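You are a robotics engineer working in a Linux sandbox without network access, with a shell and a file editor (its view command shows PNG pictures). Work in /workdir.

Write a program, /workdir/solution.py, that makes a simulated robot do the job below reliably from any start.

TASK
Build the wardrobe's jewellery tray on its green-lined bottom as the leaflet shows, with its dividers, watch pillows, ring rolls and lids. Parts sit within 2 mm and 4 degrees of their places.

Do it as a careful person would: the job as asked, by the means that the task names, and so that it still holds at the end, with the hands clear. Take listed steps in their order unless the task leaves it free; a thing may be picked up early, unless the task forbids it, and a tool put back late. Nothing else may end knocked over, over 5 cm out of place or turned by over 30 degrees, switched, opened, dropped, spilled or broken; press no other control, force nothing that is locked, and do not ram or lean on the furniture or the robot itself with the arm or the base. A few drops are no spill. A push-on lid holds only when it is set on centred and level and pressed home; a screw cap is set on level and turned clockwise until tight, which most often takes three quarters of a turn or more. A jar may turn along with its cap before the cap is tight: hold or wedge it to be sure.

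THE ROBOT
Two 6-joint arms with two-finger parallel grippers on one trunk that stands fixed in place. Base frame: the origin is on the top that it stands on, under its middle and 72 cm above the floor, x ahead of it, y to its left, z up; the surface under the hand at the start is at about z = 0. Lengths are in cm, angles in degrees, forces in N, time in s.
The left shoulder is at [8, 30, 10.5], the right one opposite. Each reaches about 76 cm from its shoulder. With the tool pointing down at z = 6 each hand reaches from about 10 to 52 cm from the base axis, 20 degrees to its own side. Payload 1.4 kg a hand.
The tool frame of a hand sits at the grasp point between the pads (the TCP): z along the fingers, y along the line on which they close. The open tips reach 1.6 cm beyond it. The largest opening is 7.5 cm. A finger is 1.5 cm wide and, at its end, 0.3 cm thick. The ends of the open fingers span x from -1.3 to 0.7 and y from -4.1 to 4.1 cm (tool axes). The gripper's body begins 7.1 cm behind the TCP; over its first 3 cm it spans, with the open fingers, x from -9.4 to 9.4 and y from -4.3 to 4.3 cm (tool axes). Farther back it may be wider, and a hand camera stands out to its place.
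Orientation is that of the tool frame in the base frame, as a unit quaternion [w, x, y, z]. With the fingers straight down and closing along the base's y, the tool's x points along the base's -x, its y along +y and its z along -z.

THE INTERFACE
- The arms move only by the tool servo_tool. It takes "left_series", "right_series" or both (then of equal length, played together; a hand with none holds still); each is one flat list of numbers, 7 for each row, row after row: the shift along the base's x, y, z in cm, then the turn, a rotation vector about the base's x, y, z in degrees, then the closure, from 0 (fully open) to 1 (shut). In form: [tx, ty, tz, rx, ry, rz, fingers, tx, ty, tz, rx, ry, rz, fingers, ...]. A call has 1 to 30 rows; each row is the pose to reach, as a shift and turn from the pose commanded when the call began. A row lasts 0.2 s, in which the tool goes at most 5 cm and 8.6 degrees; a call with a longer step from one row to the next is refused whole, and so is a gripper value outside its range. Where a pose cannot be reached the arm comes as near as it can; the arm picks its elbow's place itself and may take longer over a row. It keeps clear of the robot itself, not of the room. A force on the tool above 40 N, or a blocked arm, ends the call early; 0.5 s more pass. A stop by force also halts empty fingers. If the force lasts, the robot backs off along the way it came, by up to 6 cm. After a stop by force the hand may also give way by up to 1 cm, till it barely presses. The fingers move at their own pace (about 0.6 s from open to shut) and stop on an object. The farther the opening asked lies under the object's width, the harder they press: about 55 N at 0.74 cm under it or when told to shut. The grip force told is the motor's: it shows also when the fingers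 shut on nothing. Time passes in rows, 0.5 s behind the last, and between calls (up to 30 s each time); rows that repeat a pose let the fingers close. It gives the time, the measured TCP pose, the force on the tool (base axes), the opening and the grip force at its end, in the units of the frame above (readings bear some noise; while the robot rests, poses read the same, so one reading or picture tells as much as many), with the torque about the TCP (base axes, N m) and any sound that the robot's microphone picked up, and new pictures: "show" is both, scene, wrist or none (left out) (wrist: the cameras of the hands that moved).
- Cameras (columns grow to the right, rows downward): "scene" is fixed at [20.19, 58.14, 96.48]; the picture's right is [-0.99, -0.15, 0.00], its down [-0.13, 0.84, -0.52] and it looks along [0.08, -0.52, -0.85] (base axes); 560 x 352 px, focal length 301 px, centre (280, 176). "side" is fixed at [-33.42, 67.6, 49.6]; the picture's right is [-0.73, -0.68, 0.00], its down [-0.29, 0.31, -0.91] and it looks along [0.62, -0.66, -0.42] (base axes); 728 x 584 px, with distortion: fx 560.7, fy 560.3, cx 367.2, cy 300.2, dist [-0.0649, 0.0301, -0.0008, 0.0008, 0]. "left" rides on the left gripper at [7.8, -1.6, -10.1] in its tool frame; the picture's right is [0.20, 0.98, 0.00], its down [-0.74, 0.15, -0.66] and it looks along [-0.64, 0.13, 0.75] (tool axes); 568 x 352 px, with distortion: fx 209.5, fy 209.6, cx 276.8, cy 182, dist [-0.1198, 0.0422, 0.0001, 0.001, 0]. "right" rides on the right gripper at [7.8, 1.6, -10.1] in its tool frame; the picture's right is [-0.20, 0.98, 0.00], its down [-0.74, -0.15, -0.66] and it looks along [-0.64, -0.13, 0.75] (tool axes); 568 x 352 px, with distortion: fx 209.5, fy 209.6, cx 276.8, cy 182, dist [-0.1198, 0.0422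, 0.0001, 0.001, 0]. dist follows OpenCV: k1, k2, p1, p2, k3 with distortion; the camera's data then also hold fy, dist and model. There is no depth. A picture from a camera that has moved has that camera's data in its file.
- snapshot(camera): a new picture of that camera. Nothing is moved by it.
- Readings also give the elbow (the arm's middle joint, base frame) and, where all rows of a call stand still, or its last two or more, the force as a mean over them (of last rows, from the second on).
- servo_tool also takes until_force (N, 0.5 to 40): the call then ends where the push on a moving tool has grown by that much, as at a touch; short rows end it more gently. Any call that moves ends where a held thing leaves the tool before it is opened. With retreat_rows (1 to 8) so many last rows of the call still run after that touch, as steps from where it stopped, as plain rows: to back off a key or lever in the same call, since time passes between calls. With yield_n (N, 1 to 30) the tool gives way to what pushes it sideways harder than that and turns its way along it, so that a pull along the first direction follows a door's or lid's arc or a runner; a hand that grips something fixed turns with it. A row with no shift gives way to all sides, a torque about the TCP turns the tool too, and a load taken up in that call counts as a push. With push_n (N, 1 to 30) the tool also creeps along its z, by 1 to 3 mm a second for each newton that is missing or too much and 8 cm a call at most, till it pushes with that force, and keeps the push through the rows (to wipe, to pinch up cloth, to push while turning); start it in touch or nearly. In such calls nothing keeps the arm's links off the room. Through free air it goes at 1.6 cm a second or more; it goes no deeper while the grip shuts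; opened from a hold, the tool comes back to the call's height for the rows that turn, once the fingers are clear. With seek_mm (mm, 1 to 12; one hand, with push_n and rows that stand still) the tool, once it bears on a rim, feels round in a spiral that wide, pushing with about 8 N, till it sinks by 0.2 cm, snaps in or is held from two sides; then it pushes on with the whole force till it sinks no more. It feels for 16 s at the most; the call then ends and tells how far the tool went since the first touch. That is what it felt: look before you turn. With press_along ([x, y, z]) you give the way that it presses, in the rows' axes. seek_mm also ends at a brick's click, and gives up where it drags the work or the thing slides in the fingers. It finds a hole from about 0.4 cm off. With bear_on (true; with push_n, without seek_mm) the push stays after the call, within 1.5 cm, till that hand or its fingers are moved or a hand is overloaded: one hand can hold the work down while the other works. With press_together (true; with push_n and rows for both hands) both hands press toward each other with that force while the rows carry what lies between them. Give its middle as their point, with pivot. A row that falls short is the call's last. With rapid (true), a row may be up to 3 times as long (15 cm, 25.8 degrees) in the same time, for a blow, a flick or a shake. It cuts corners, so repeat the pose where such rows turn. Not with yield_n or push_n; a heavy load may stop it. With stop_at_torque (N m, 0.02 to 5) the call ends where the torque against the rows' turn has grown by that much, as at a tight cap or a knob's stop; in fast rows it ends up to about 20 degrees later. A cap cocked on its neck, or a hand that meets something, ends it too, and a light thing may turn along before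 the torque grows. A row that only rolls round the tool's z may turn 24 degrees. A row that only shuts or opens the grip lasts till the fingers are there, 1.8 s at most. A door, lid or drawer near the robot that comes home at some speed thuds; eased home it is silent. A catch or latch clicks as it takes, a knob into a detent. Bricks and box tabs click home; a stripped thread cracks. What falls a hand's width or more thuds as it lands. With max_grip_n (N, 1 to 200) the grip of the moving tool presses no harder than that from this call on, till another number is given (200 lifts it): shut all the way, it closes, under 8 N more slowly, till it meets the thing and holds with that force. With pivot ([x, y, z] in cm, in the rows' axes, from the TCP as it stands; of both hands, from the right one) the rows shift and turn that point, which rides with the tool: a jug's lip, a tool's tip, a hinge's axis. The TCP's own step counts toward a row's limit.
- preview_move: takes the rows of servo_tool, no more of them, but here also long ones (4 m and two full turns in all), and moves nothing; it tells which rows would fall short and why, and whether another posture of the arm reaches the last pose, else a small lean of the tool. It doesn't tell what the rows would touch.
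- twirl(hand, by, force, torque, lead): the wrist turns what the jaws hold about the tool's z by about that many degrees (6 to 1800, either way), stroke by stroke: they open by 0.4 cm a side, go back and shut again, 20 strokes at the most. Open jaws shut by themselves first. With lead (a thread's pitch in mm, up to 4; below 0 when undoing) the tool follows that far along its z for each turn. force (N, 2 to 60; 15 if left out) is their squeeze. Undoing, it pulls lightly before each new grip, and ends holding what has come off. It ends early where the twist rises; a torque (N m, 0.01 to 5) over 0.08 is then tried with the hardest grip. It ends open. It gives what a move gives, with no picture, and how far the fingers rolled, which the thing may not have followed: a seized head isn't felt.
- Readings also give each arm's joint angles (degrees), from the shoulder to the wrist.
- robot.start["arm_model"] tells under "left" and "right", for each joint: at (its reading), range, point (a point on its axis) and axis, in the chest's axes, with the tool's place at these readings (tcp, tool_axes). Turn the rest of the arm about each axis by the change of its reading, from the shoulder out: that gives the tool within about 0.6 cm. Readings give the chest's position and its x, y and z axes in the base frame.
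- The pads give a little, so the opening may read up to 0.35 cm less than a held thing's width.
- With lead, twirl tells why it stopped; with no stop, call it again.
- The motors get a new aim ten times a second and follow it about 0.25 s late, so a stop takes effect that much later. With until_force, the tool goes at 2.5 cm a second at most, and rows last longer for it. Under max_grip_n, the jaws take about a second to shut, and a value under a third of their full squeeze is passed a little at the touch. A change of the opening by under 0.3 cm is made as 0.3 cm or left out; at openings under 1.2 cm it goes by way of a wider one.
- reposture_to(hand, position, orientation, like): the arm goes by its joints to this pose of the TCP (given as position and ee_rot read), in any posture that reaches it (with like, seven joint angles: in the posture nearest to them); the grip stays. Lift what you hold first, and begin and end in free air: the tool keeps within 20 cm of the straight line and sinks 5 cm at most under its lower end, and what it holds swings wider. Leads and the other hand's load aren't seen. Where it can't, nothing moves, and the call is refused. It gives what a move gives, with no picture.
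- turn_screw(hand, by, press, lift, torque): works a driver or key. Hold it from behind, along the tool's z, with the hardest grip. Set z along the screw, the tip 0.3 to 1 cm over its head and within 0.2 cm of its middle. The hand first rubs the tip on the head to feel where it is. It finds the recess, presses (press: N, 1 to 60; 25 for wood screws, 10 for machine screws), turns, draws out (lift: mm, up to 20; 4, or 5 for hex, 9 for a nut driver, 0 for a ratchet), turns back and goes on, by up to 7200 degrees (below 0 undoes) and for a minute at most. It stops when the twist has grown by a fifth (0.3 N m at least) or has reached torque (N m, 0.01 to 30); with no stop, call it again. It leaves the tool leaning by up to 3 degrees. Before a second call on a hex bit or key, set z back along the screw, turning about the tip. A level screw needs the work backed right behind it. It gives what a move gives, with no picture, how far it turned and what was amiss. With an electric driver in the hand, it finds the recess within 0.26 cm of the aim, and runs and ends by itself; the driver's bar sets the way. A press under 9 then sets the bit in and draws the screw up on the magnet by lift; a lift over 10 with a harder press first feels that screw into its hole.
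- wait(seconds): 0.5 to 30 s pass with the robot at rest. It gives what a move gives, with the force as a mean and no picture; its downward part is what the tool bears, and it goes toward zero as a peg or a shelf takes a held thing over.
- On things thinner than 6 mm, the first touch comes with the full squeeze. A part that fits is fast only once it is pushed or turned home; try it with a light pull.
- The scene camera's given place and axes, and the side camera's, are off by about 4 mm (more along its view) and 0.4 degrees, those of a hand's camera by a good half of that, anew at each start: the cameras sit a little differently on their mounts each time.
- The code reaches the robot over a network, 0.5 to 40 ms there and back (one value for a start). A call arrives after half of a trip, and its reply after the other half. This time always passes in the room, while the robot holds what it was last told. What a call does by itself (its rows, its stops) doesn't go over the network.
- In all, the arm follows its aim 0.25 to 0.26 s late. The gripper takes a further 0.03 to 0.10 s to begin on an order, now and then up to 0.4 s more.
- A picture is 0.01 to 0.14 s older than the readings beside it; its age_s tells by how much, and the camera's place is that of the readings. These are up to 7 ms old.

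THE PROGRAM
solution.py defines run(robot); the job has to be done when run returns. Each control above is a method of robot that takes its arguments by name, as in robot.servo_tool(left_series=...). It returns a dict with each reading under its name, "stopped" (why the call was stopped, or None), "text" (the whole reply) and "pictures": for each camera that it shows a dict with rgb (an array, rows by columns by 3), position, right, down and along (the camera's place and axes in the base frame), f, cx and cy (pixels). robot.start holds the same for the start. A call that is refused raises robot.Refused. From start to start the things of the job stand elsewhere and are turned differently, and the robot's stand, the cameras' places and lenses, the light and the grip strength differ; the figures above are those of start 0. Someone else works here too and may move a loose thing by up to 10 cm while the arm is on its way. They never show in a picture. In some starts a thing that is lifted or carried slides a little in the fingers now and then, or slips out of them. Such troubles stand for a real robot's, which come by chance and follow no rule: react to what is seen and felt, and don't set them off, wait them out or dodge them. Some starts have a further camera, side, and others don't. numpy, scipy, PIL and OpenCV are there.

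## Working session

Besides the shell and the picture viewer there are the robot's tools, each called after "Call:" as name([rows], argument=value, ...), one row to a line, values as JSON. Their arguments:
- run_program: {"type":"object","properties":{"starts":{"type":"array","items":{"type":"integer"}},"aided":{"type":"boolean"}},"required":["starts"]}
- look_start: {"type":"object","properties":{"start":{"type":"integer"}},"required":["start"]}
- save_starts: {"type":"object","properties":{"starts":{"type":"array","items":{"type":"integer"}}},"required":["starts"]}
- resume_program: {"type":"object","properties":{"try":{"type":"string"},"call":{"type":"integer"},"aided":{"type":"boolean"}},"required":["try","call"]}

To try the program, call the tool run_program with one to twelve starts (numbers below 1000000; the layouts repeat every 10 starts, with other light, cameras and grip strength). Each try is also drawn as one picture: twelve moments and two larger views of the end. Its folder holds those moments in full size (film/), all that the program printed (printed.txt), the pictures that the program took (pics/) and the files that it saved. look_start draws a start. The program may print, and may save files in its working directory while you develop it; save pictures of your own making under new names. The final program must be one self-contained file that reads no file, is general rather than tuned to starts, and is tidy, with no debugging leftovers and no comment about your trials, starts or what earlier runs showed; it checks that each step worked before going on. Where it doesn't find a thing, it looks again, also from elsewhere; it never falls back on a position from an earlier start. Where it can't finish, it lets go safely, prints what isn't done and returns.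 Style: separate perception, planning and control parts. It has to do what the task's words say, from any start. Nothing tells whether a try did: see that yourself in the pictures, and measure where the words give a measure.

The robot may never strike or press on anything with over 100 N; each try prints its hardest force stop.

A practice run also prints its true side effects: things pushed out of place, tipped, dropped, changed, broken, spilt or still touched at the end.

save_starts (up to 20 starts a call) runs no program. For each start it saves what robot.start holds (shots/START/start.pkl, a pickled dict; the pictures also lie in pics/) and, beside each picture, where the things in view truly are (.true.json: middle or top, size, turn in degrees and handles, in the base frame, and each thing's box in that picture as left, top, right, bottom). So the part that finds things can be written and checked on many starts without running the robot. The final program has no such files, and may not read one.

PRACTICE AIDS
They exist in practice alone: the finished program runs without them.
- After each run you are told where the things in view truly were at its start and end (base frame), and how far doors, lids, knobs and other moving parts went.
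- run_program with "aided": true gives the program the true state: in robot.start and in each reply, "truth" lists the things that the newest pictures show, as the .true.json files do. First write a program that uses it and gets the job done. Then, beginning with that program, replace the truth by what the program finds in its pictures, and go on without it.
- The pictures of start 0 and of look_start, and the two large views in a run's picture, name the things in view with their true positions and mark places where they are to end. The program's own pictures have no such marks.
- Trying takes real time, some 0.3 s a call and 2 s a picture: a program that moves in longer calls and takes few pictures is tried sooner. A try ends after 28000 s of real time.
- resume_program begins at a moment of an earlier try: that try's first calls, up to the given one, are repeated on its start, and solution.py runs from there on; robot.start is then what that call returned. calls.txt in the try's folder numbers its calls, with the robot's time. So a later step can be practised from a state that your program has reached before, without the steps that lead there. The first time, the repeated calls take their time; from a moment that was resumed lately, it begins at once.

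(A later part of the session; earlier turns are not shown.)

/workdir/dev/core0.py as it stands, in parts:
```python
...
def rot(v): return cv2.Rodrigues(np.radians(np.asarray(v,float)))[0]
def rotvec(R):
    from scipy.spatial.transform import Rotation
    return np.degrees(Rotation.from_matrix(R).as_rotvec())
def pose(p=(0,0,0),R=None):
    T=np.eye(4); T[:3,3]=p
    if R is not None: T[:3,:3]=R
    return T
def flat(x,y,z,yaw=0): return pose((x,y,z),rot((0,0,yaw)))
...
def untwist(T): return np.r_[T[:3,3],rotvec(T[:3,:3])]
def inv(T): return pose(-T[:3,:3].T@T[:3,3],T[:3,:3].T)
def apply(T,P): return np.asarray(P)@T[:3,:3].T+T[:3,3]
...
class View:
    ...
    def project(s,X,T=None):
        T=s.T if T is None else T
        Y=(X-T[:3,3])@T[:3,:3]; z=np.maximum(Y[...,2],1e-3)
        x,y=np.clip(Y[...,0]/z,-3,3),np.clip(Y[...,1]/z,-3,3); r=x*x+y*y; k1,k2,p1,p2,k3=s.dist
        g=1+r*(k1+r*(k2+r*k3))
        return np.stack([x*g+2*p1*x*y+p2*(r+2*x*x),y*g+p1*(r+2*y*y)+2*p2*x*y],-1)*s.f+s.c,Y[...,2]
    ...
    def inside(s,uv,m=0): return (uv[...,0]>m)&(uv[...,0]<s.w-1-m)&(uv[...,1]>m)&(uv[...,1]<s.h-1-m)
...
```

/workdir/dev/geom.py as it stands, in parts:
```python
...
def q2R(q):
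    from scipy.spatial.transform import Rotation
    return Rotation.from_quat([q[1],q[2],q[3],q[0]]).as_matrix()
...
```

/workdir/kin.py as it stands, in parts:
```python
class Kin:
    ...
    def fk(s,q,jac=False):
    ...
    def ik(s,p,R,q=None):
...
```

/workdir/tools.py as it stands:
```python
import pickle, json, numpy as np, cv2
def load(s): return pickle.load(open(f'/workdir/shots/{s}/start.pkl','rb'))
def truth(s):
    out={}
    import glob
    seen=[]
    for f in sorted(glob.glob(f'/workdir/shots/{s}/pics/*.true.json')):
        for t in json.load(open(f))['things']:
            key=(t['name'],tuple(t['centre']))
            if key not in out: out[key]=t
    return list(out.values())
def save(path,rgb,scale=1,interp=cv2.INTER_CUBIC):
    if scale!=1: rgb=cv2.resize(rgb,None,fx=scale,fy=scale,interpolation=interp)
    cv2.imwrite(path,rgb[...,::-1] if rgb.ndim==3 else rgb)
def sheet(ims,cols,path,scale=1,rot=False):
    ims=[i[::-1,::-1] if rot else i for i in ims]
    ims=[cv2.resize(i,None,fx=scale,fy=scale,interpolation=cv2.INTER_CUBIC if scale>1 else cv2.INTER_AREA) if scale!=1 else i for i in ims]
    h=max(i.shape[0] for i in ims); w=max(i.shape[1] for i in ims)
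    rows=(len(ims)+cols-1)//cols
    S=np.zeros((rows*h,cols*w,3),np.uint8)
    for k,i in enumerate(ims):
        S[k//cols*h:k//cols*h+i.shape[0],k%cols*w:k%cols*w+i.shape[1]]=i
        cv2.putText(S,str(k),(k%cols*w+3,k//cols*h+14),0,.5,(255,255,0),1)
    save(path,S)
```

```bash
cd /workdir; cat > dev/t4.py <<'E'
import sys,pickle,time; sys.path[:0]=['/workdir','/workdir/dev']
from geom import *
exec(open('/workdir/kin.py').read())
np.set_printoptions(suppress=True,precision=2,linewidth=220)
d,names,poses,views=pickle.load(open('/workdir/tmp/ba.pkl','rb'))
def links(K,q):
    R=np.eye(3); t=np.zeros(3); out=[pose(K.pt[0])]
    for i in range(6):
        Ri=rot(K.ax[i]*(q[i]-K.q0[i])); t=R@(K.pt[i]-Ri@K.pt[i])+t; R=R@Ri
        out.append(pose(R@K.pt[min(i+1,5)]+t,R))
    return out
def adj(T):
    R,p=T[:3,:3],T[:3,3]; S=np.array([[0,-p[2],p[1]],[p[2],0,-p[0]],[-p[1],p[0],0]])
    return np.block([[R,np.radians(S@R)],[0*R,R]])
for s in (10,20,30):
  st,L=pickle.load(open(f'/workdir/runs/006_start{s}/log.pkl','rb'))
  for side in ('left','right'):
    K=Kin(st,side); V=[v for v in views if v.start==s and v.side==side]
    A=[];y=[];Ws=[];raw=[]
    for v in V:
        q=v.q[[0,1,3,4,5,6]]; p,R,J=K.fk(q,True)
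        ax=J[3:].T; c=v.read[:3,3]; Rc=v.read[:3,:3]
        Jc=np.vstack([Rc.T@(np.radians(J[:3].T+np.cross(ax,c-p))).T,Rc.T@ax.T])
        e=untwist(inv(v.read)@v.T)
        hand=p+R@[-4.4,0,-13]
        lev=(J[:3].T+np.cross(ax,hand-p))[:,2]/30
        qc=K.ik(v.cmd[:3,3],v.cmd[:3,:3],q)[0]
        G=[adj(inv(v.read)@T) for T in links(K,q)]
        A.append((Jc,lev,np.sign(qc-K.ik(v.tool[:3,3],v.tool[:3,:3],q)[0]),q,G)); y.append(e)
        C=np.linalg.inv(v.H)*.3**2*4+np.diag(np.r_[.03,.03,.03,.1,.1,.1]**2); Ws.append(np.linalg.cholesky(np.linalg.inv(C)).T)
        tt=v.T@inv(v.read)@v.tool
        raw.append(np.r_[v.tool[:3,3].round(),q[0],q[5],tt[:3,3]-v.tool[:3,3],rotvec(tt[:3,:3]@v.tool[:3,:3].T)])
    if side=='left': globals()['raw%d'%s]=np.array(raw)
    for name,f in (('base',lambda J,l,sg,q,G:np.c_[J,G[0]]),('base+sag',lambda J,l,sg,q,G:np.c_[J,G[0],(J*l)[:,1:]]),('base+sag+dir',lambda J,l,sg,q,G:np.c_[J,G[0],(J*l)[:,1:],J*sg]),('geo',lambda J,l,sg,q,G:np.c_[J,np.hstack(G)*.3]),('harm',lambda J,l,sg,q,G:np.c_[J,J*np.sin(np.radians(q)),J*np.cos(np.radians(q))])):
        M=[np.c_[np.eye(6),f(*a)] for a in A]; n=M[0].shape[1]
        pri=np.diag(1/np.r_[[.2]*3,[.3]*3,[3]*(n-6)]); w=np.ones(len(M))
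        for it in range(5):
            x=np.linalg.lstsq(np.vstack([W@m*k for W,m,k in zip(Ws,M,w)]+[pri]),np.concatenate([W@e*k for W,e,k in zip(Ws,y,w)]+[np.zeros(n)]),rcond=None)[0]
            r=np.array([e-m@x for e,m in zip(y,M)]); z=np.array([np.linalg.norm(W@a) for W,a in zip(Ws,r)]); w=1/np.sqrt(1+(z/2/np.median(z))**2)
        print(s,side,name,'mad',np.median(abs(r),0)/.6745,'z %.1f'%np.median(z), x if name in('base+sag+dir',)  else '')
print(np.c_[raw10,raw20[:,5:],raw30[:,5:]][::2])
E
python3 dev/t4.py
```

```text
10 left base mad [0.12 0.08 0.09 0.31 0.3  0.29] z 7.0 
10 left base+sag mad [0.1  0.12 0.1  0.27 0.24 0.26] z 4.9 
10 left base+sag+dir mad [0.11 0.08 0.1  0.24 0.12 0.16] z 3.9 [-0.01  0.07 -0.41 -0.19 -0.04 -0.02 -0.03 -1.08  2.15  2.81 -0.34 -1.18  1.37 -0.04 -0.61 -0.32 -0.51  0.03 -1.09  1.84 -3.93 -2.6  -0.01 -0.17  0.01  0.09  0.04 -0.06 -0.  ]
10 left geo mad [0.1  0.1  0.12 0.2  0.23 0.21] z 5.2 
10 left harm mad [0.29 0.3  0.22 0.57 0.5  0.61] z 14.7 
10 right base mad [0.06 0.06 0.06 0.17 0.24 0.18] z 3.5 
10 right base+sag mad [0.06 0.06 0.06 0.11 0.15 0.18] z 2.7 
10 right base+sag+dir mad [0.02 0.03 0.03 0.07 0.07 0.05] z 1.1 [ 0.09  0.11  0.14  0.2   0.07 -0.   -0.21  0.33  0.58  1.46 -0.59 -1.11  0.91  0.16 -0.31 -0.05 -1.42 -0.21 -0.4  -0.02 -1.84 -2.72  0.   -0.16 -0.04 -0.01 -0.03 -0.07 -0.04]
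10 right geo mad [0.05 0.05 0.04 0.18 0.14 0.16] z 2.8 
10 right harm mad [0.14 0.16 0.12 0.55 0.26 0.52] z 10.5 
20 left base mad [0.1  0.07 0.12 0.32 0.24 0.33] z 4.9 
20 left base+sag mad [0.11 0.1  0.09 0.33 0.17 0.33] z 4.9 
20 left base+sag+dir mad [0.11 0.1  0.07 0.33 0.18 0.26] z 4.2 [-0.11  0.17 -0.35  0.13 -0.03  0.08  0.02 -1.18  1.42  2.82 -0.22 -1.01  1.48 -0.04 -0.46 -0.41 -0.27 -0.02 -1.12  0.82 -1.85 -2.04 -0.   -0.1  -0.08 -0.02  0.04 -0.06 -0.04]
20 left geo mad [0.08 0.11 0.1  0.29 0.25 0.29] z 4.5 
20 left harm mad [0.36 0.28 0.33 0.75 0.55 0.61] z 17.2 
20 right base mad [0.07 0.06 0.07 0.14 0.18 0.27] z 3.3 
20 right base+sag mad [0.07 0.07 0.03 0.09 0.15 0.2 ] z 2.7 
20 right base+sag+dir mad [0.03 0.03 0.02 0.06 0.06 0.05] z 1.3 [-0.15  0.07 -0.04  0.06  0.13  0.2  -0.19  0.22  1.19  1.45 -0.59 -1.05  0.94  0.2  -0.33 -0.01 -1.31 -0.19 -0.46  0.66 -2.31 -3.74  0.01 -0.16 -0.05 -0.   -0.04 -0.07 -0.04]
20 right geo mad [0.06 0.06 0.04 0.16 0.16 0.15] z 2.8 
20 right harm mad [0.19 0.16 0.12 0.65 0.33 0.42] z 10.1 
30 left base mad [0.14 0.13 0.13 0.26 0.15 0.31] z 5.6 
30 left base+sag mad [0.09 0.15 0.13 0.35 0.09 0.32] z 5.6 
30 left base+sag+dir mad [0.07 0.13 0.09 0.19 0.15 0.19] z 3.3 [-0.08  0.16 -0.4  -0.12  0.16  0.21 -0.03 -1.26  0.75  3.33 -0.33 -1.14  1.41 -0.08 -0.68 -0.46 -0.32  0.03 -1.28  0.79 -2.48 -2.2  -0.01 -0.17  0.    0.12  0.06 -0.05 -0.  ]
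30 left geo mad [0.11 0.13 0.13 0.27 0.17 0.28] z 4.5 
30 left harm mad [0.37 0.26 0.29 0.74 0.58 0.7 ] z 15.1 
30 right base mad [0.05 0.05 0.06 0.2  0.19 0.26] z 3.2 
30 right base+sag mad [0.03 0.04 0.05 0.09 0.16 0.22] z 2.8 
30 right base+sag+dir mad [0.03 0.03 0.03 0.05 0.1  0.13] z 1.6 [-0.06 -0.09  0.41  0.04 -0.08 -0.04 -0.23  0.25  0.88  1.32 -0.56 -1.2   0.94  0.17 -0.11 -0.08 -1.34 -0.23 -0.43  0.19 -2.71 -2.83 -0.03 -0.1  -0.02  0.01 -0.01 -0.07 -0.07]
30 right geo mad [0.04 0.06 0.04 0.17 0.15 0.15] z 2.5 
30 right harm mad [0.19 0.15 0.12 0.47 0.27 0.65] z 9.7 
[[ 36.    30.    13.     0.6    0.5   -0.23  -0.03  -0.02  -0.63   2.94  -1.19  -0.04  -0.14  -0.01  -0.63   3.35  -1.2   -0.1   -0.05   0.11  -0.49   3.19  -1.07]
 [ 32.    -3.    15.    48.5    4.2    0.08   1.21  -0.45   2.7    1.78  -1.35   0.19   1.09  -0.37   2.89   2.15  -1.39   0.17   1.18  -0.29   2.86   1.84  -1.33]
 [ 18.    -6.    16.    62.4   82.8    1.19   1.65   0.81   0.47   3.8   -1.51   1.4    1.61   0.79   0.48   4.09  -1.47   0.66   2.13   0.47  -0.19   1.89  -1.38]
 [ 25.   -10.    15.    60.2   75.3    0.04   1.31  -0.44   3.09   0.91  -1.4   -0.43   1.19  -0.16   2.72   0.28  -2.05  -0.47   0.35   0.94   2.77   1.8   -1.51]
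 [ 20.   -12.    16.    76.9  -36.7    1.08   1.75  -0.77   3.55   0.45  -0.98   0.45   1.19  -0.02   2.74  -3.    -0.16   1.1    1.71  -0.48   3.73   0.41  -1.01]
 [ 32.     7.    15.    45.6  -49.9    0.22   1.37  -0.58   2.33   2.26  -1.05   0.21   1.28  -0.53   2.55   2.48  -1.     0.27   1.33  -0.44   2.14   2.16  -0.98]
 [ 29.   -10.    13.    59.7   -8.3    0.51   1.57  -0.46   3.16   1.48  -1.05   0.55   1.44  -0.4    3.44   1.71  -1.02   0.61   1.53  -0.3    3.25   1.4   -1.01]
 [ 35.     4.    17.    36.5   73.5   -0.21   0.62  -0.46   2.19   2.6   -1.38   0.     0.7   -0.4    2.03   2.88  -1.39  -0.12   0.67  -0.34   2.2    3.05  -1.38]
 [ 28.    38.    12.    -6.8  -54.3   -0.51  -0.42   0.01  -0.54   1.32  -1.03  -0.45  -0.39  -0.17  -0.78   0.72  -1.3   -0.45  -0.32  -0.01  -0.77   0.5   -1.41]
 [ 31.    36.    14.   -26.6   71.6    0.06  -0.54  -0.38  -1.89   2.66  -1.3    0.2   -0.8   -0.3   -2.09   2.72  -1.3    0.    -0.24  -0.26  -2.31   3.06  -1.29]
 [ 25.    32.     9.     3.6  -30.7   -0.41   0.04  -0.71   0.02   1.72  -0.8   -0.34  -0.04  -0.57   0.12   2.43  -0.93  -0.42   0.03  -0.52   0.12   1.54  -0.96]
 [ 25.    38.     9.   -21.6   -4.4   -0.32  -0.76  -0.14  -1.69   1.43  -1.42   0.    -0.78  -0.24  -1.85   3.09  -1.34  -0.1   -0.78  -0.17  -1.62   3.07  -1.34]]
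```

```bash
cd /workdir; cat > dev/t5.py <<'E'
import sys,pickle,time; sys.path[:0]=['/workdir','/workdir/dev']
from geom import *
exec(open('/workdir/kin.py').read())
np.set_printoptions(suppress=True,precision=2,linewidth=220)
for s in (10,30):
  st,L=pickle.load(open(f'/workdir/runs/006_start{s}/log.pkl','rb'))
  for side in ('left','right'):
    K=Kin(st,side); rows=[]; pq=None
    for l in L:
        if l['side']!=side: continue
        r=l['rep']; q=np.array(r[side+'_joint angles'])[[0,1,3,4,5,6]]
        qm=K.ik(np.array(r[side+'_position']),q2R(r[side+'_ee_rot']),q)[0]; qc=K.ik(l['cp'],l['cR'],q)[0]
        J=K.fk(qm,True)[2]; tau=J[:3].T@r[side+'_wrist_force']/100+J[3:].T@r[side+'_ft_torque']
        if pq is not None: rows.append(np.r_[qc-qm,qm-pq,tau,qc-pc])
        pq=qm; pc=qc
    A=np.array(rows); big=A[6:29]; sm=A[29:-1]
    print(s,side)
    for j in range(6):
        p=big[big[:,6+j]>2,j]; n=big[big[:,6+j]<-2,j]; k=np.polyfit(A[:,j],A[:,12+j],1)
        ps=sm[sm[:,6+j]>.07,j]; ns=sm[sm[:,6+j]<-.07,j]
        print('  j',j+1,'big + %.2f(%.2f) - %.2f(%.2f)'%(p.mean(),p.std(),n.mean(),n.std()),' small + %.2f(%.2f) - %.2f(%.2f)'%(ps.mean(),ps.std(),ns.mean(),ns.std()),'range',sm[:,j].min().round(2),sm[:,j].max().round(2),'Nm/deg',k)
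    if s==10 and side=='right': print(np.c_[sm[:,18:22],sm[:,6:10],sm[:,:4]][[*range(16),*range(32,48)]])
E
python3 dev/t5.py 2>/dev/null
```

```text
10 left
  j 1 big + 0.19(0.12) - -0.17(0.19)  small + 0.11(0.10) - -0.07(0.24) range -0.39 0.29 Nm/deg [-0.75 -0.01]
  j 2 big + 0.68(0.39) - -0.44(0.39)  small + 0.37(0.36) - -0.47(0.21) range -0.68 0.65 Nm/deg [0.46 0.08]
  j 3 big + 0.38(0.20) - -0.75(0.38)  small + 0.38(0.07) - -0.59(0.23) range -0.72 0.58 Nm/deg [-1.68 -0.18]
  j 4 big + 0.37(0.40) - -0.13(0.37)  small + 0.34(0.15) - -0.35(0.28) range -0.53 0.48 Nm/deg [ 0.96 -0.19]
  j 5 big + 0.27(0.21) - -0.28(0.31)  small + 0.21(0.07) - 0.35(0.07) range 0.11 0.44 Nm/deg [0.04 0.02]
  j 6 big + 0.38(0.16) - -0.36(0.25)  small + -0.06(0.13) - -0.28(0.23) range -0.62 0.18 Nm/deg [-0.07 -0.03]
10 right
  j 1 big + 0.21(0.19) - -0.28(0.07)  small + 0.12(0.22) - -0.13(0.15) range -0.47 0.36 Nm/deg [-0.36  0.02]
  j 2 big + 0.45(0.43) - -0.63(0.25)  small + 0.25(0.40) - -0.29(0.33) range -0.71 0.5 Nm/deg [0.47 0.09]
  j 3 big + 0.50(0.22) - -0.55(0.45)  small + 0.27(0.34) - -0.45(0.36) range -0.88 0.51 Nm/deg [-1.52 -0.2 ]
  j 4 big + 0.30(0.19) - -0.42(0.30)  small + 0.29(0.14) - -0.32(0.29) range -0.57 0.56 Nm/deg [ 0.56 -0.26]
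  j 5 big + 0.27(0.24) - -0.47(0.18)  small + -0.39(0.01) - -0.23(0.02) range -0.42 -0.19 Nm/deg [-0.04 -0.03]
  j 6 big + 0.32(0.14) - -0.26(0.19)  small + 0.37(0.25) - -0.05(0.21) range -0.32 0.61 Nm/deg [-0.11  0.03]
[[-0.04  0.22 -0.2  -0.02 -0.02 -0.    0.   -0.   -0.2   0.06 -0.51  0.2 ]
 [-0.04  0.21 -0.2  -0.01 -0.11  0.06 -0.11  0.04 -0.13  0.21 -0.61  0.14]
 [-0.04  0.21 -0.2  -0.01  0.01 -0.08  0.07 -0.1  -0.18  0.5  -0.88  0.23]
 [-0.04  0.21 -0.2  -0.01  0.02  0.22 -0.42  0.08 -0.23  0.49 -0.66  0.14]
 [-0.04  0.21 -0.2  -0.01 -0.02  0.22 -0.16 -0.06 -0.25  0.49 -0.71  0.18]
 [-0.04  0.21 -0.2  -0.01 -0.06  0.23 -0.26  0.03 -0.23  0.47 -0.65  0.14]
 [ 0.04 -0.21  0.2   0.01  0.02  0.   -0.03  0.02 -0.22  0.25 -0.42  0.13]
 [ 0.04 -0.21  0.2   0.01 -0.06 -0.01  0.01 -0.   -0.11  0.05 -0.23  0.14]
 [ 0.04 -0.21  0.2   0.01  0.   -0.02 -0.02  0.05 -0.08 -0.14 -0.    0.11]
 [ 0.04 -0.21  0.2   0.01  0.09 -0.    0.    0.   -0.13 -0.35  0.2   0.12]
 [ 0.04 -0.21  0.2   0.01  0.    0.    0.    0.   -0.08 -0.56  0.4   0.13]
 [ 0.04 -0.21  0.2   0.02  0.01 -0.37  0.4  -0.02 -0.05 -0.4   0.2   0.17]
 [ 0.04 -0.21  0.2   0.02 -0.01 -0.11  0.13 -0.01  0.   -0.5   0.27  0.2 ]
 [ 0.04 -0.21  0.2   0.02  0.07 -0.01 -0.01  0.03 -0.02 -0.71  0.48  0.19]
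 [ 0.04 -0.21  0.2   0.02 -0.08 -0.49  0.39 -0.04  0.09 -0.43  0.29  0.25]
 [ 0.04 -0.21  0.2   0.02  0.01 -0.22  0.08  0.02  0.12 -0.43  0.4   0.25]
 [-0.   -0.   -0.22  0.23 -0.28 -0.03 -0.02  0.04 -0.19 -0.41  0.11  0.37]
 [-0.   -0.   -0.23  0.23 -0.1  -0.02  0.03  0.11 -0.09 -0.39 -0.14  0.49]
 [-0.   -0.   -0.23  0.23 -0.04  0.07 -0.09  0.36 -0.05 -0.46 -0.27  0.36]
 [-0.   -0.   -0.23  0.23  0.07 -0.15  0.03  0.23 -0.12 -0.31 -0.52  0.35]
 [-0.    0.   -0.23  0.23 -0.03  0.02 -0.04  0.02 -0.09 -0.33 -0.71  0.56]
 [ 0.    0.   -0.23  0.23  0.11 -0.02 -0.31  0.47 -0.2  -0.3  -0.63  0.31]
 [ 0.   -0.    0.23 -0.23 -0.03  0.02 -0.02 -0.   -0.18 -0.32 -0.39  0.09]
 [ 0.   -0.    0.23 -0.23  0.    0.    0.    0.   -0.18 -0.32 -0.16 -0.14]
 [ 0.    0.    0.23 -0.23 -0.06  0.01 -0.01 -0.02 -0.12 -0.33  0.07 -0.34]
 [ 0.    0.    0.23 -0.23 -0.05  0.11 -0.08 -0.14 -0.07 -0.43  0.38 -0.43]
 [-0.    0.    0.23 -0.23 -0.07  0.01  0.17 -0.18 -0.01 -0.44  0.43 -0.47]
 [-0.    0.    0.23 -0.23  0.12 -0.06  0.22 -0.15 -0.13 -0.38  0.44 -0.55]
 [-0.    0.    0.22 -0.23 -0.05  0.02  0.19 -0.21 -0.08 -0.39  0.48 -0.57]
 [ 0.    0.01  0.22 -0.23 -0.07 -0.01  0.18 -0.29 -0.01 -0.38  0.51 -0.51]
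 [-0.    0.    0.22 -0.23  0.03 -0.01  0.39 -0.38 -0.04 -0.36  0.34 -0.35]
 [ 0.    0.01  0.22 -0.23  0.08 -0.05  0.25 -0.2  -0.11 -0.31  0.32 -0.38]]
30 left
  j 1 big + 0.31(0.25) - -0.32(0.26)  small + 0.34(0.16) - 0.04(0.08) range -0.04 0.73 Nm/deg [-0.42 -0.01]
  j 2 big + 0.83(0.57) - -0.56(0.42)  small + 0.20(0.42) - -0.44(0.25) range -0.73 0.74 Nm/deg [0.4  0.09]
  j 3 big + 0.66(0.31) - -1.02(0.65)  small + 0.32(0.17) - -0.80(0.44) range -1.39 0.78 Nm/deg [-1.13 -0.16]
  j 4 big + 0.50(0.64) - -0.20(0.36)  small + 0.34(0.32) - -0.15(0.34) range -0.56 1.15 Nm/deg [ 0.79 -0.24]
  j 5 big + 0.28(0.19) - -0.17(0.33)  small + 0.46(0.08) - 0.60(0.09) range 0.38 0.72 Nm/deg [ 0.11 -0.  ]
  j 6 big + 0.23(0.22) - -0.37(0.18)  small + 0.13(0.15) - -0.14(0.13) range -0.26 0.57 Nm/deg [-0.03 -0.02]
30 right
  j 1 big + 0.22(0.20) - -0.14(0.17)  small + 0.10(0.12) - -0.21(0.15) range -0.41 0.41 Nm/deg [-0.45 -0.01]
  j 2 big + 0.40(0.40) - -0.42(0.25)  small + -0.08(0.51) - -0.46(0.10) range -0.71 0.64 Nm/deg [0.55 0.09]
  j 3 big + 0.42(0.48) - -0.51(0.35)  small + 0.39(0.16) - -0.30(0.50) range -0.9 0.63 Nm/deg [-1.33 -0.26]
  j 4 big + 0.41(0.21) - -0.43(0.43)  small + 0.31(0.12) - -0.03(0.30) range -0.49 0.69 Nm/deg [ 0.36 -0.27]
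  j 5 big + 0.28(0.24) - -0.43(0.11)  small + -0.57(0.00) - -0.42(0.05) range -0.59 -0.33 Nm/deg [-0.01 -0.  ]
  j 6 big + 0.40(0.21) - -0.32(0.27)  small + 0.22(0.18) - -0.32(0.19) range -0.53 0.44 Nm/deg [-0.06  0.01]
```

```bash
cd /workdir; cat > dev/t6.py <<'E'
import sys,pickle,time; sys.path[:0]=['/workdir','/workdir/dev']
from geom import *
from tools import sheet
np.set_printoptions(suppress=True,precision=2,linewidth=220)
d,names,poses,views=pickle.load(open('/workdir/tmp/ba.pkl','rb'))
def ortho(v,T,xr,yr,k=28):
    g=np.mgrid[yr[0]:yr[1]:1/k,xr[0]:xr[1]:1/k]; P=np.stack([g[1],g[0],0*g[0]],-1)
    uv,z=v.project(apply(T,P)); im=cv2.remap(v.rgb,uv.astype(np.float32),None,cv2.INTER_CUBIC); im[z<1]=0
    im=(255*(im/255.)**.7).astype(np.uint8)
    for x in range(int(xr[0])+1,int(xr[1])+1):
        for y in range(int(yr[0])+1,int(yr[1])+1):
            c=(int((x-xr[0])*k),int((y-yr[0])*k))
            if k>15 or (x%2==0 and y%2==0): cv2.circle(im,c,1+(x==0 or y==0),(0,255,255) if x%5 and y%5 else (255,0,0),-1)
    return im,(v.inside(uv)&(z>1)).mean()/np.median(z)
def best(T,xr,yr,k=28,n=2,pick=None):
    sc=[]
    for v in views:
        c=apply(T,[np.mean(xr),np.mean(yr),0]); uv,z=v.project(c); ray=(v.T[:3,3]-c)/np.linalg.norm(v.T[:3,3]-c)
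        ok=v.inside(uv,30) and z>3 and (uv[1]<130 or uv[0]<100 or uv[0]>450)
        sc.append(ok*abs(ray@T[:3,2])/np.linalg.norm(v.T[:3,3]-c))
    o=np.argsort(sc)[::-1]; return [ortho(views[i],T,xr,yr,k)[0] for i in o[::3][:n]]
if __name__=='__main__':
    LH=flat(28.88,35.1,0,-83); SHo=flat(27.65,-30.95,0,90.6)
    out=best(LH@pose((0,0,2.1)),(-12,12),(-10,10),22,1)+best(LH@pose((0,0,.6)),(-12,12),(-10,10),22,1)+best(SHo@pose((0,0,2.1)),(-12,12),(-10,10),22,1)
    out+=best(SHo@pose((0,0,.6)),(-12,12),(-10,10),22,1)+best(SHo@pose((8.75,0,0),rot((0,0,90))@rot((-90,0,0))),(-12,12),(-10,10),22,1)+best(LH@pose((0,-8.75,0),rot((-90,0,0))),(-12,12),(-10,10),22,1)
    sheet(out,3,'/workdir/tmp/a.png')
E
python3 dev/t6.py; python3 - <<'E'
import sys; sys.path.insert(0,'/workdir')
from tools import *
for s in range(20):
    for t in truth(s):
        if t['name'] not in ('cell lid','lined tray bottom','long divider','long tray wall','ring roll','short divider','short tray wall','watch pillow','long board holder','short board holder'): print(s,t['name'],t['centre'],t['size'],t['yaw'])
E
```

```text
4 leaflet [59.9, -10.0, 11.8] [42.0, 23.5, 23.6] -90.0
9 leaflet [56.3, -17.4, 11.8] [42.0, 23.5, 23.6] -93.0
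14 leaflet [59.9, -10.0, 11.8] [42.0, 23.5, 23.6] -90.0
19 leaflet [56.3, -17.4, 11.8] [42.0, 23.5, 23.6] -93.0
```

View /workdir/tmp/a.png

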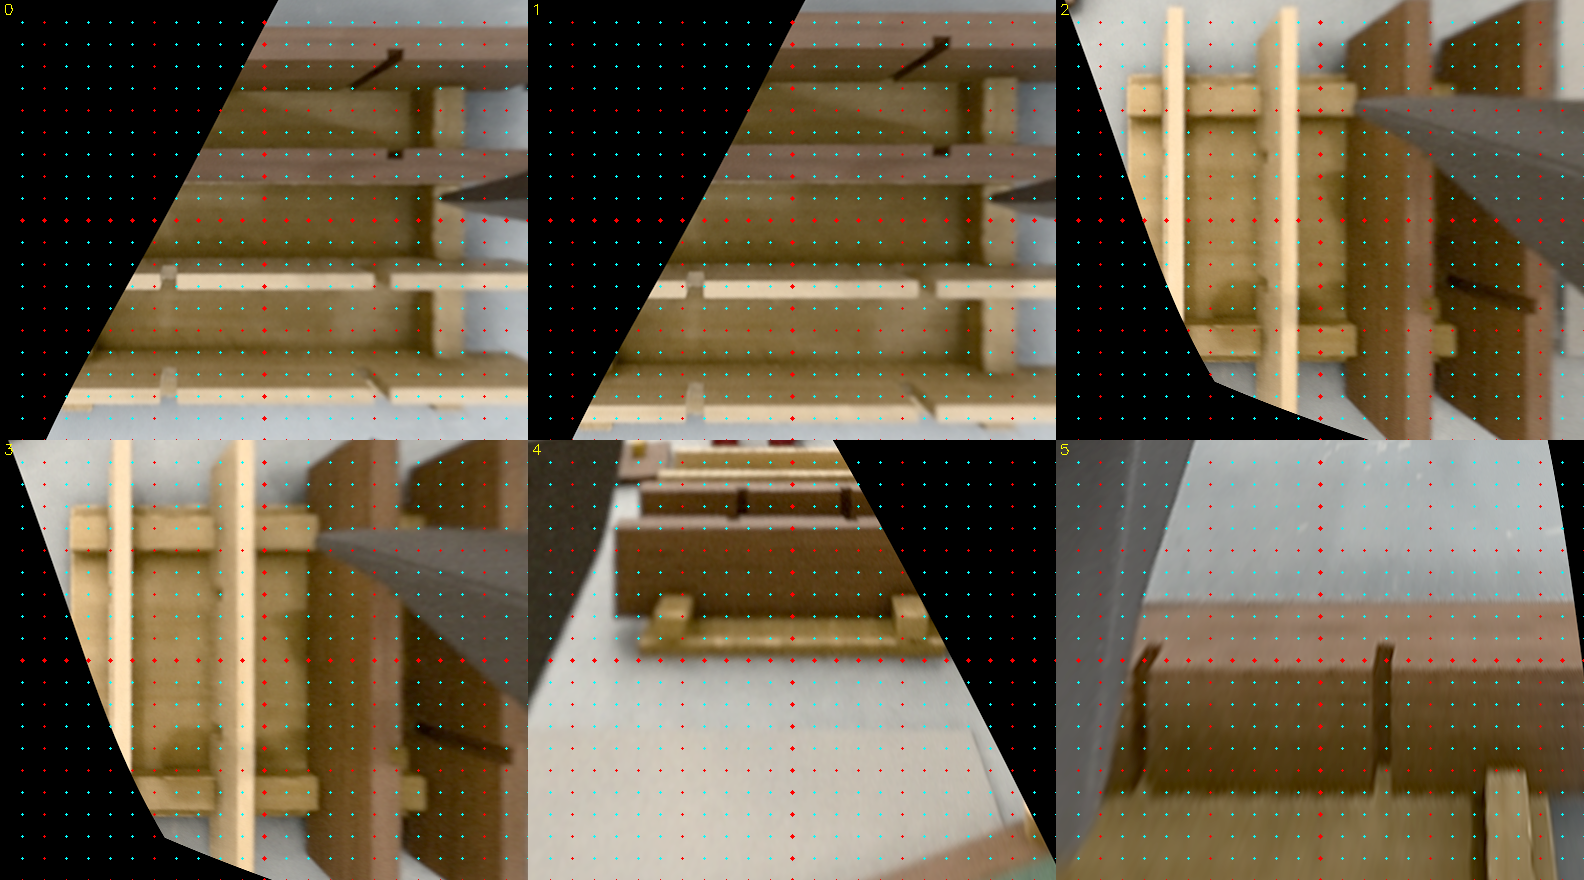

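```bash
cd /workdir; ls; ls dev runs; cat kin.py; cat exlib.py; cat exlib2.py
```

```text
body.py
dev
exlib.py
exlib2.py
kin.py
pics
runs
shots
solution.py
start0
tmp
tools.py
dev:
core0.py
geom.py
t1.py
t2.py
t3.py
t4.py
t5.py
t6.py

runs:
002_start6
003_start0
004_start0
005_start0
006_start10
006_start20
006_start30
class Kin:
    def __init__(s,start,side):
        m=start['arm_model'][side]; idx=[0,1,3,4,5,6]
        ch=np.array(start['chest position'],float)
        s.q0=np.array(m['at'])[idx]; s.lim=np.array(m['range'])[idx]
        s.pt=np.array(m['point'])[idx]+ch; s.ax=np.array(m['axis'])[idx]; s.ax/=np.linalg.norm(s.ax,axis=1)[:,None]
        s.p0=np.array(m['tcp'])+ch; u,_,v=np.linalg.svd(np.array(m['tool_axes']).T); s.R0=u@v
    def fk(s,q,jac=False):
        R=np.eye(3); t=np.zeros(3); A=[];P=[]
        for i in range(6):
            A.append(R@s.ax[i]); P.append(R@s.pt[i]+t)
            Ri=cv2.Rodrigues(s.ax[i]*np.radians(q[i]-s.q0[i]))[0]
            t=R@(s.pt[i]-Ri@s.pt[i])+t; R=R@Ri
        p=R@s.p0+t; R=R@s.R0
        if not jac: return p,R
        A=np.array(A);P=np.array(P)
        return p,R,np.vstack([np.cross(A,p-P).T,A.T])
    def ik(s,p,R,q=None):
        q=s.q0.copy() if q is None else np.array(q,float)
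        for it in range(60):
            pp,RR,J=s.fk(q,True)
            e=np.r_[p-pp,20*cv2.Rodrigues(R@RR.T)[0].ravel()]
            if np.linalg.norm(e)<1e-3: break
            J=J.copy(); J[3:]*=20
            d=np.degrees(J.T@np.linalg.solve(J@J.T+0.3*np.eye(6),e))
            q=q+d*min(1,20/np.abs(d).max())
        return q,np.linalg.norm(e),np.minimum(q-s.lim[:,0],s.lim[:,1]-q).min()
import numpy as np, cv2, pickle
from scipy.spatial.transform import Rotation as Rot
def q2R(q): return Rot.from_quat([q[1],q[2],q[3],q[0]]).as_matrix()
def R2q(R):
    q=Rot.from_matrix(R).as_quat(); return [q[3],q[0],q[1],q[2]]
def rv(v): return Rot.from_rotvec(np.radians(v)).as_matrix()
def torv(R): return np.degrees(Rot.from_matrix(R).as_rotvec())
DOWN=np.diag([-1.,1,-1])
def down(yaw=0,pitch=0,roll=0): return rv([0,0,yaw])@rv([0,-pitch,0])@rv([roll,0,0])@DOWN
LOG=[]
class Arm:
    def __init__(s,robot,side):
        s.r=robot; s.side=side; s.last=robot.start
        s.p=np.array(robot.start[side+'_position'],float); s.R=q2R(robot.start[side+'_ee_rot']); s.g=0.
    def meas(s): return np.array(s.last[s.side+'_position']), q2R(s.last[s.side+'_ee_rot'])
    def move(s,p=None,R=None,g=None,step=4.,astep=8.,hold=0,show='none',**kw):
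        p=s.p if p is None else np.array(p,float); R=s.R if R is None else R; g=s.g if g is None else g
        while True:
            d=p-s.p; w=torv(R@s.R.T)
            n=max(1,int(np.ceil(max(np.linalg.norm(d)/step,np.linalg.norm(w)/astep))))
            m=min(n,30-hold)
            rows=[]
            for i in list(range(1,m+1))+[m]*hold: rows+=list(d*i/n)+list(w*i/n)+[g]
            s.last=s.r.servo_tool(**{s.side+'_series':[float(x) for x in rows]},show=show if m==n else 'none',**kw)
            s.p=s.p+d*m/n; s.R=rv(w*m/n)@s.R; s.g=g
            LOG.append(dict(side=s.side,cp=s.p.copy(),cR=s.R.copy(),rep=s.last))
            if s.last['stopped']: print('STOP',s.last['stopped']); break
            if m==n: break
        return s.last
class Arm:
    def __init__(s,robot,side):
        s.r=robot; s.side=side; s.last=robot.start; s.K=Kin(robot.start,side)
        s.p=np.array(robot.start[side+'_position'],float); s.R=q2R(robot.start[side+'_ee_rot']); s.g=0.
    def meas(s): return np.array(s.last[s.side+'_position']), q2R(s.last[s.side+'_ee_rot'])
    def q(s): return np.array(s.last[s.side+'_joint angles'])[[0,1,3,4,5,6]]
    def move(s,p=None,R=None,g=None,step=4.,astep=8.,hold=0,show='none',**kw):
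        p=s.p if p is None else np.array(p,float); R=s.R if R is None else R; g=s.g if g is None else g
        q,e,m=s.K.ik(p,R,s.q())
        if e>.05 or m<1: print('UNREACHABLE',p,e,m,q.round()); return None
        while True:
            d=p-s.p; w=torv(R@s.R.T)
            n=max(1,int(np.ceil(max(np.linalg.norm(d)/step,np.linalg.norm(w)/astep))))
            m=min(n,30-hold)
            rows=[]
            for i in list(range(1,m+1))+[m]*hold: rows+=list(d*i/n)+list(w*i/n)+[g]
            s.last=s.r.servo_tool(**{s.side+'_series':[float(x) for x in rows]},show=show if m==n else 'none',**kw)
            s.p=s.p+d*m/n; s.R=rv(w*m/n)@s.R; s.g=g
            LOG.append(dict(side=s.side,cp=s.p.copy(),cR=s.R.copy(),rep=s.last))
            mp,mR=s.meas()
            print(s.side,s.last['t'],s.p.round(2),'err',(mp-s.p).round(2),torv(mR@s.R.T).round(1),'F',s.last[s.side+'_wrist_force'],'w',s.last[s.side+'_gripper_width'])
            if 'out of reach' in s.last['text']: print(s.last['text']); raise SystemExit
            if s.last['stopped']: print('STOP',s.last['stopped']); s.p,s.R=s.meas(); break
            if m==n: break
        return s.last
```

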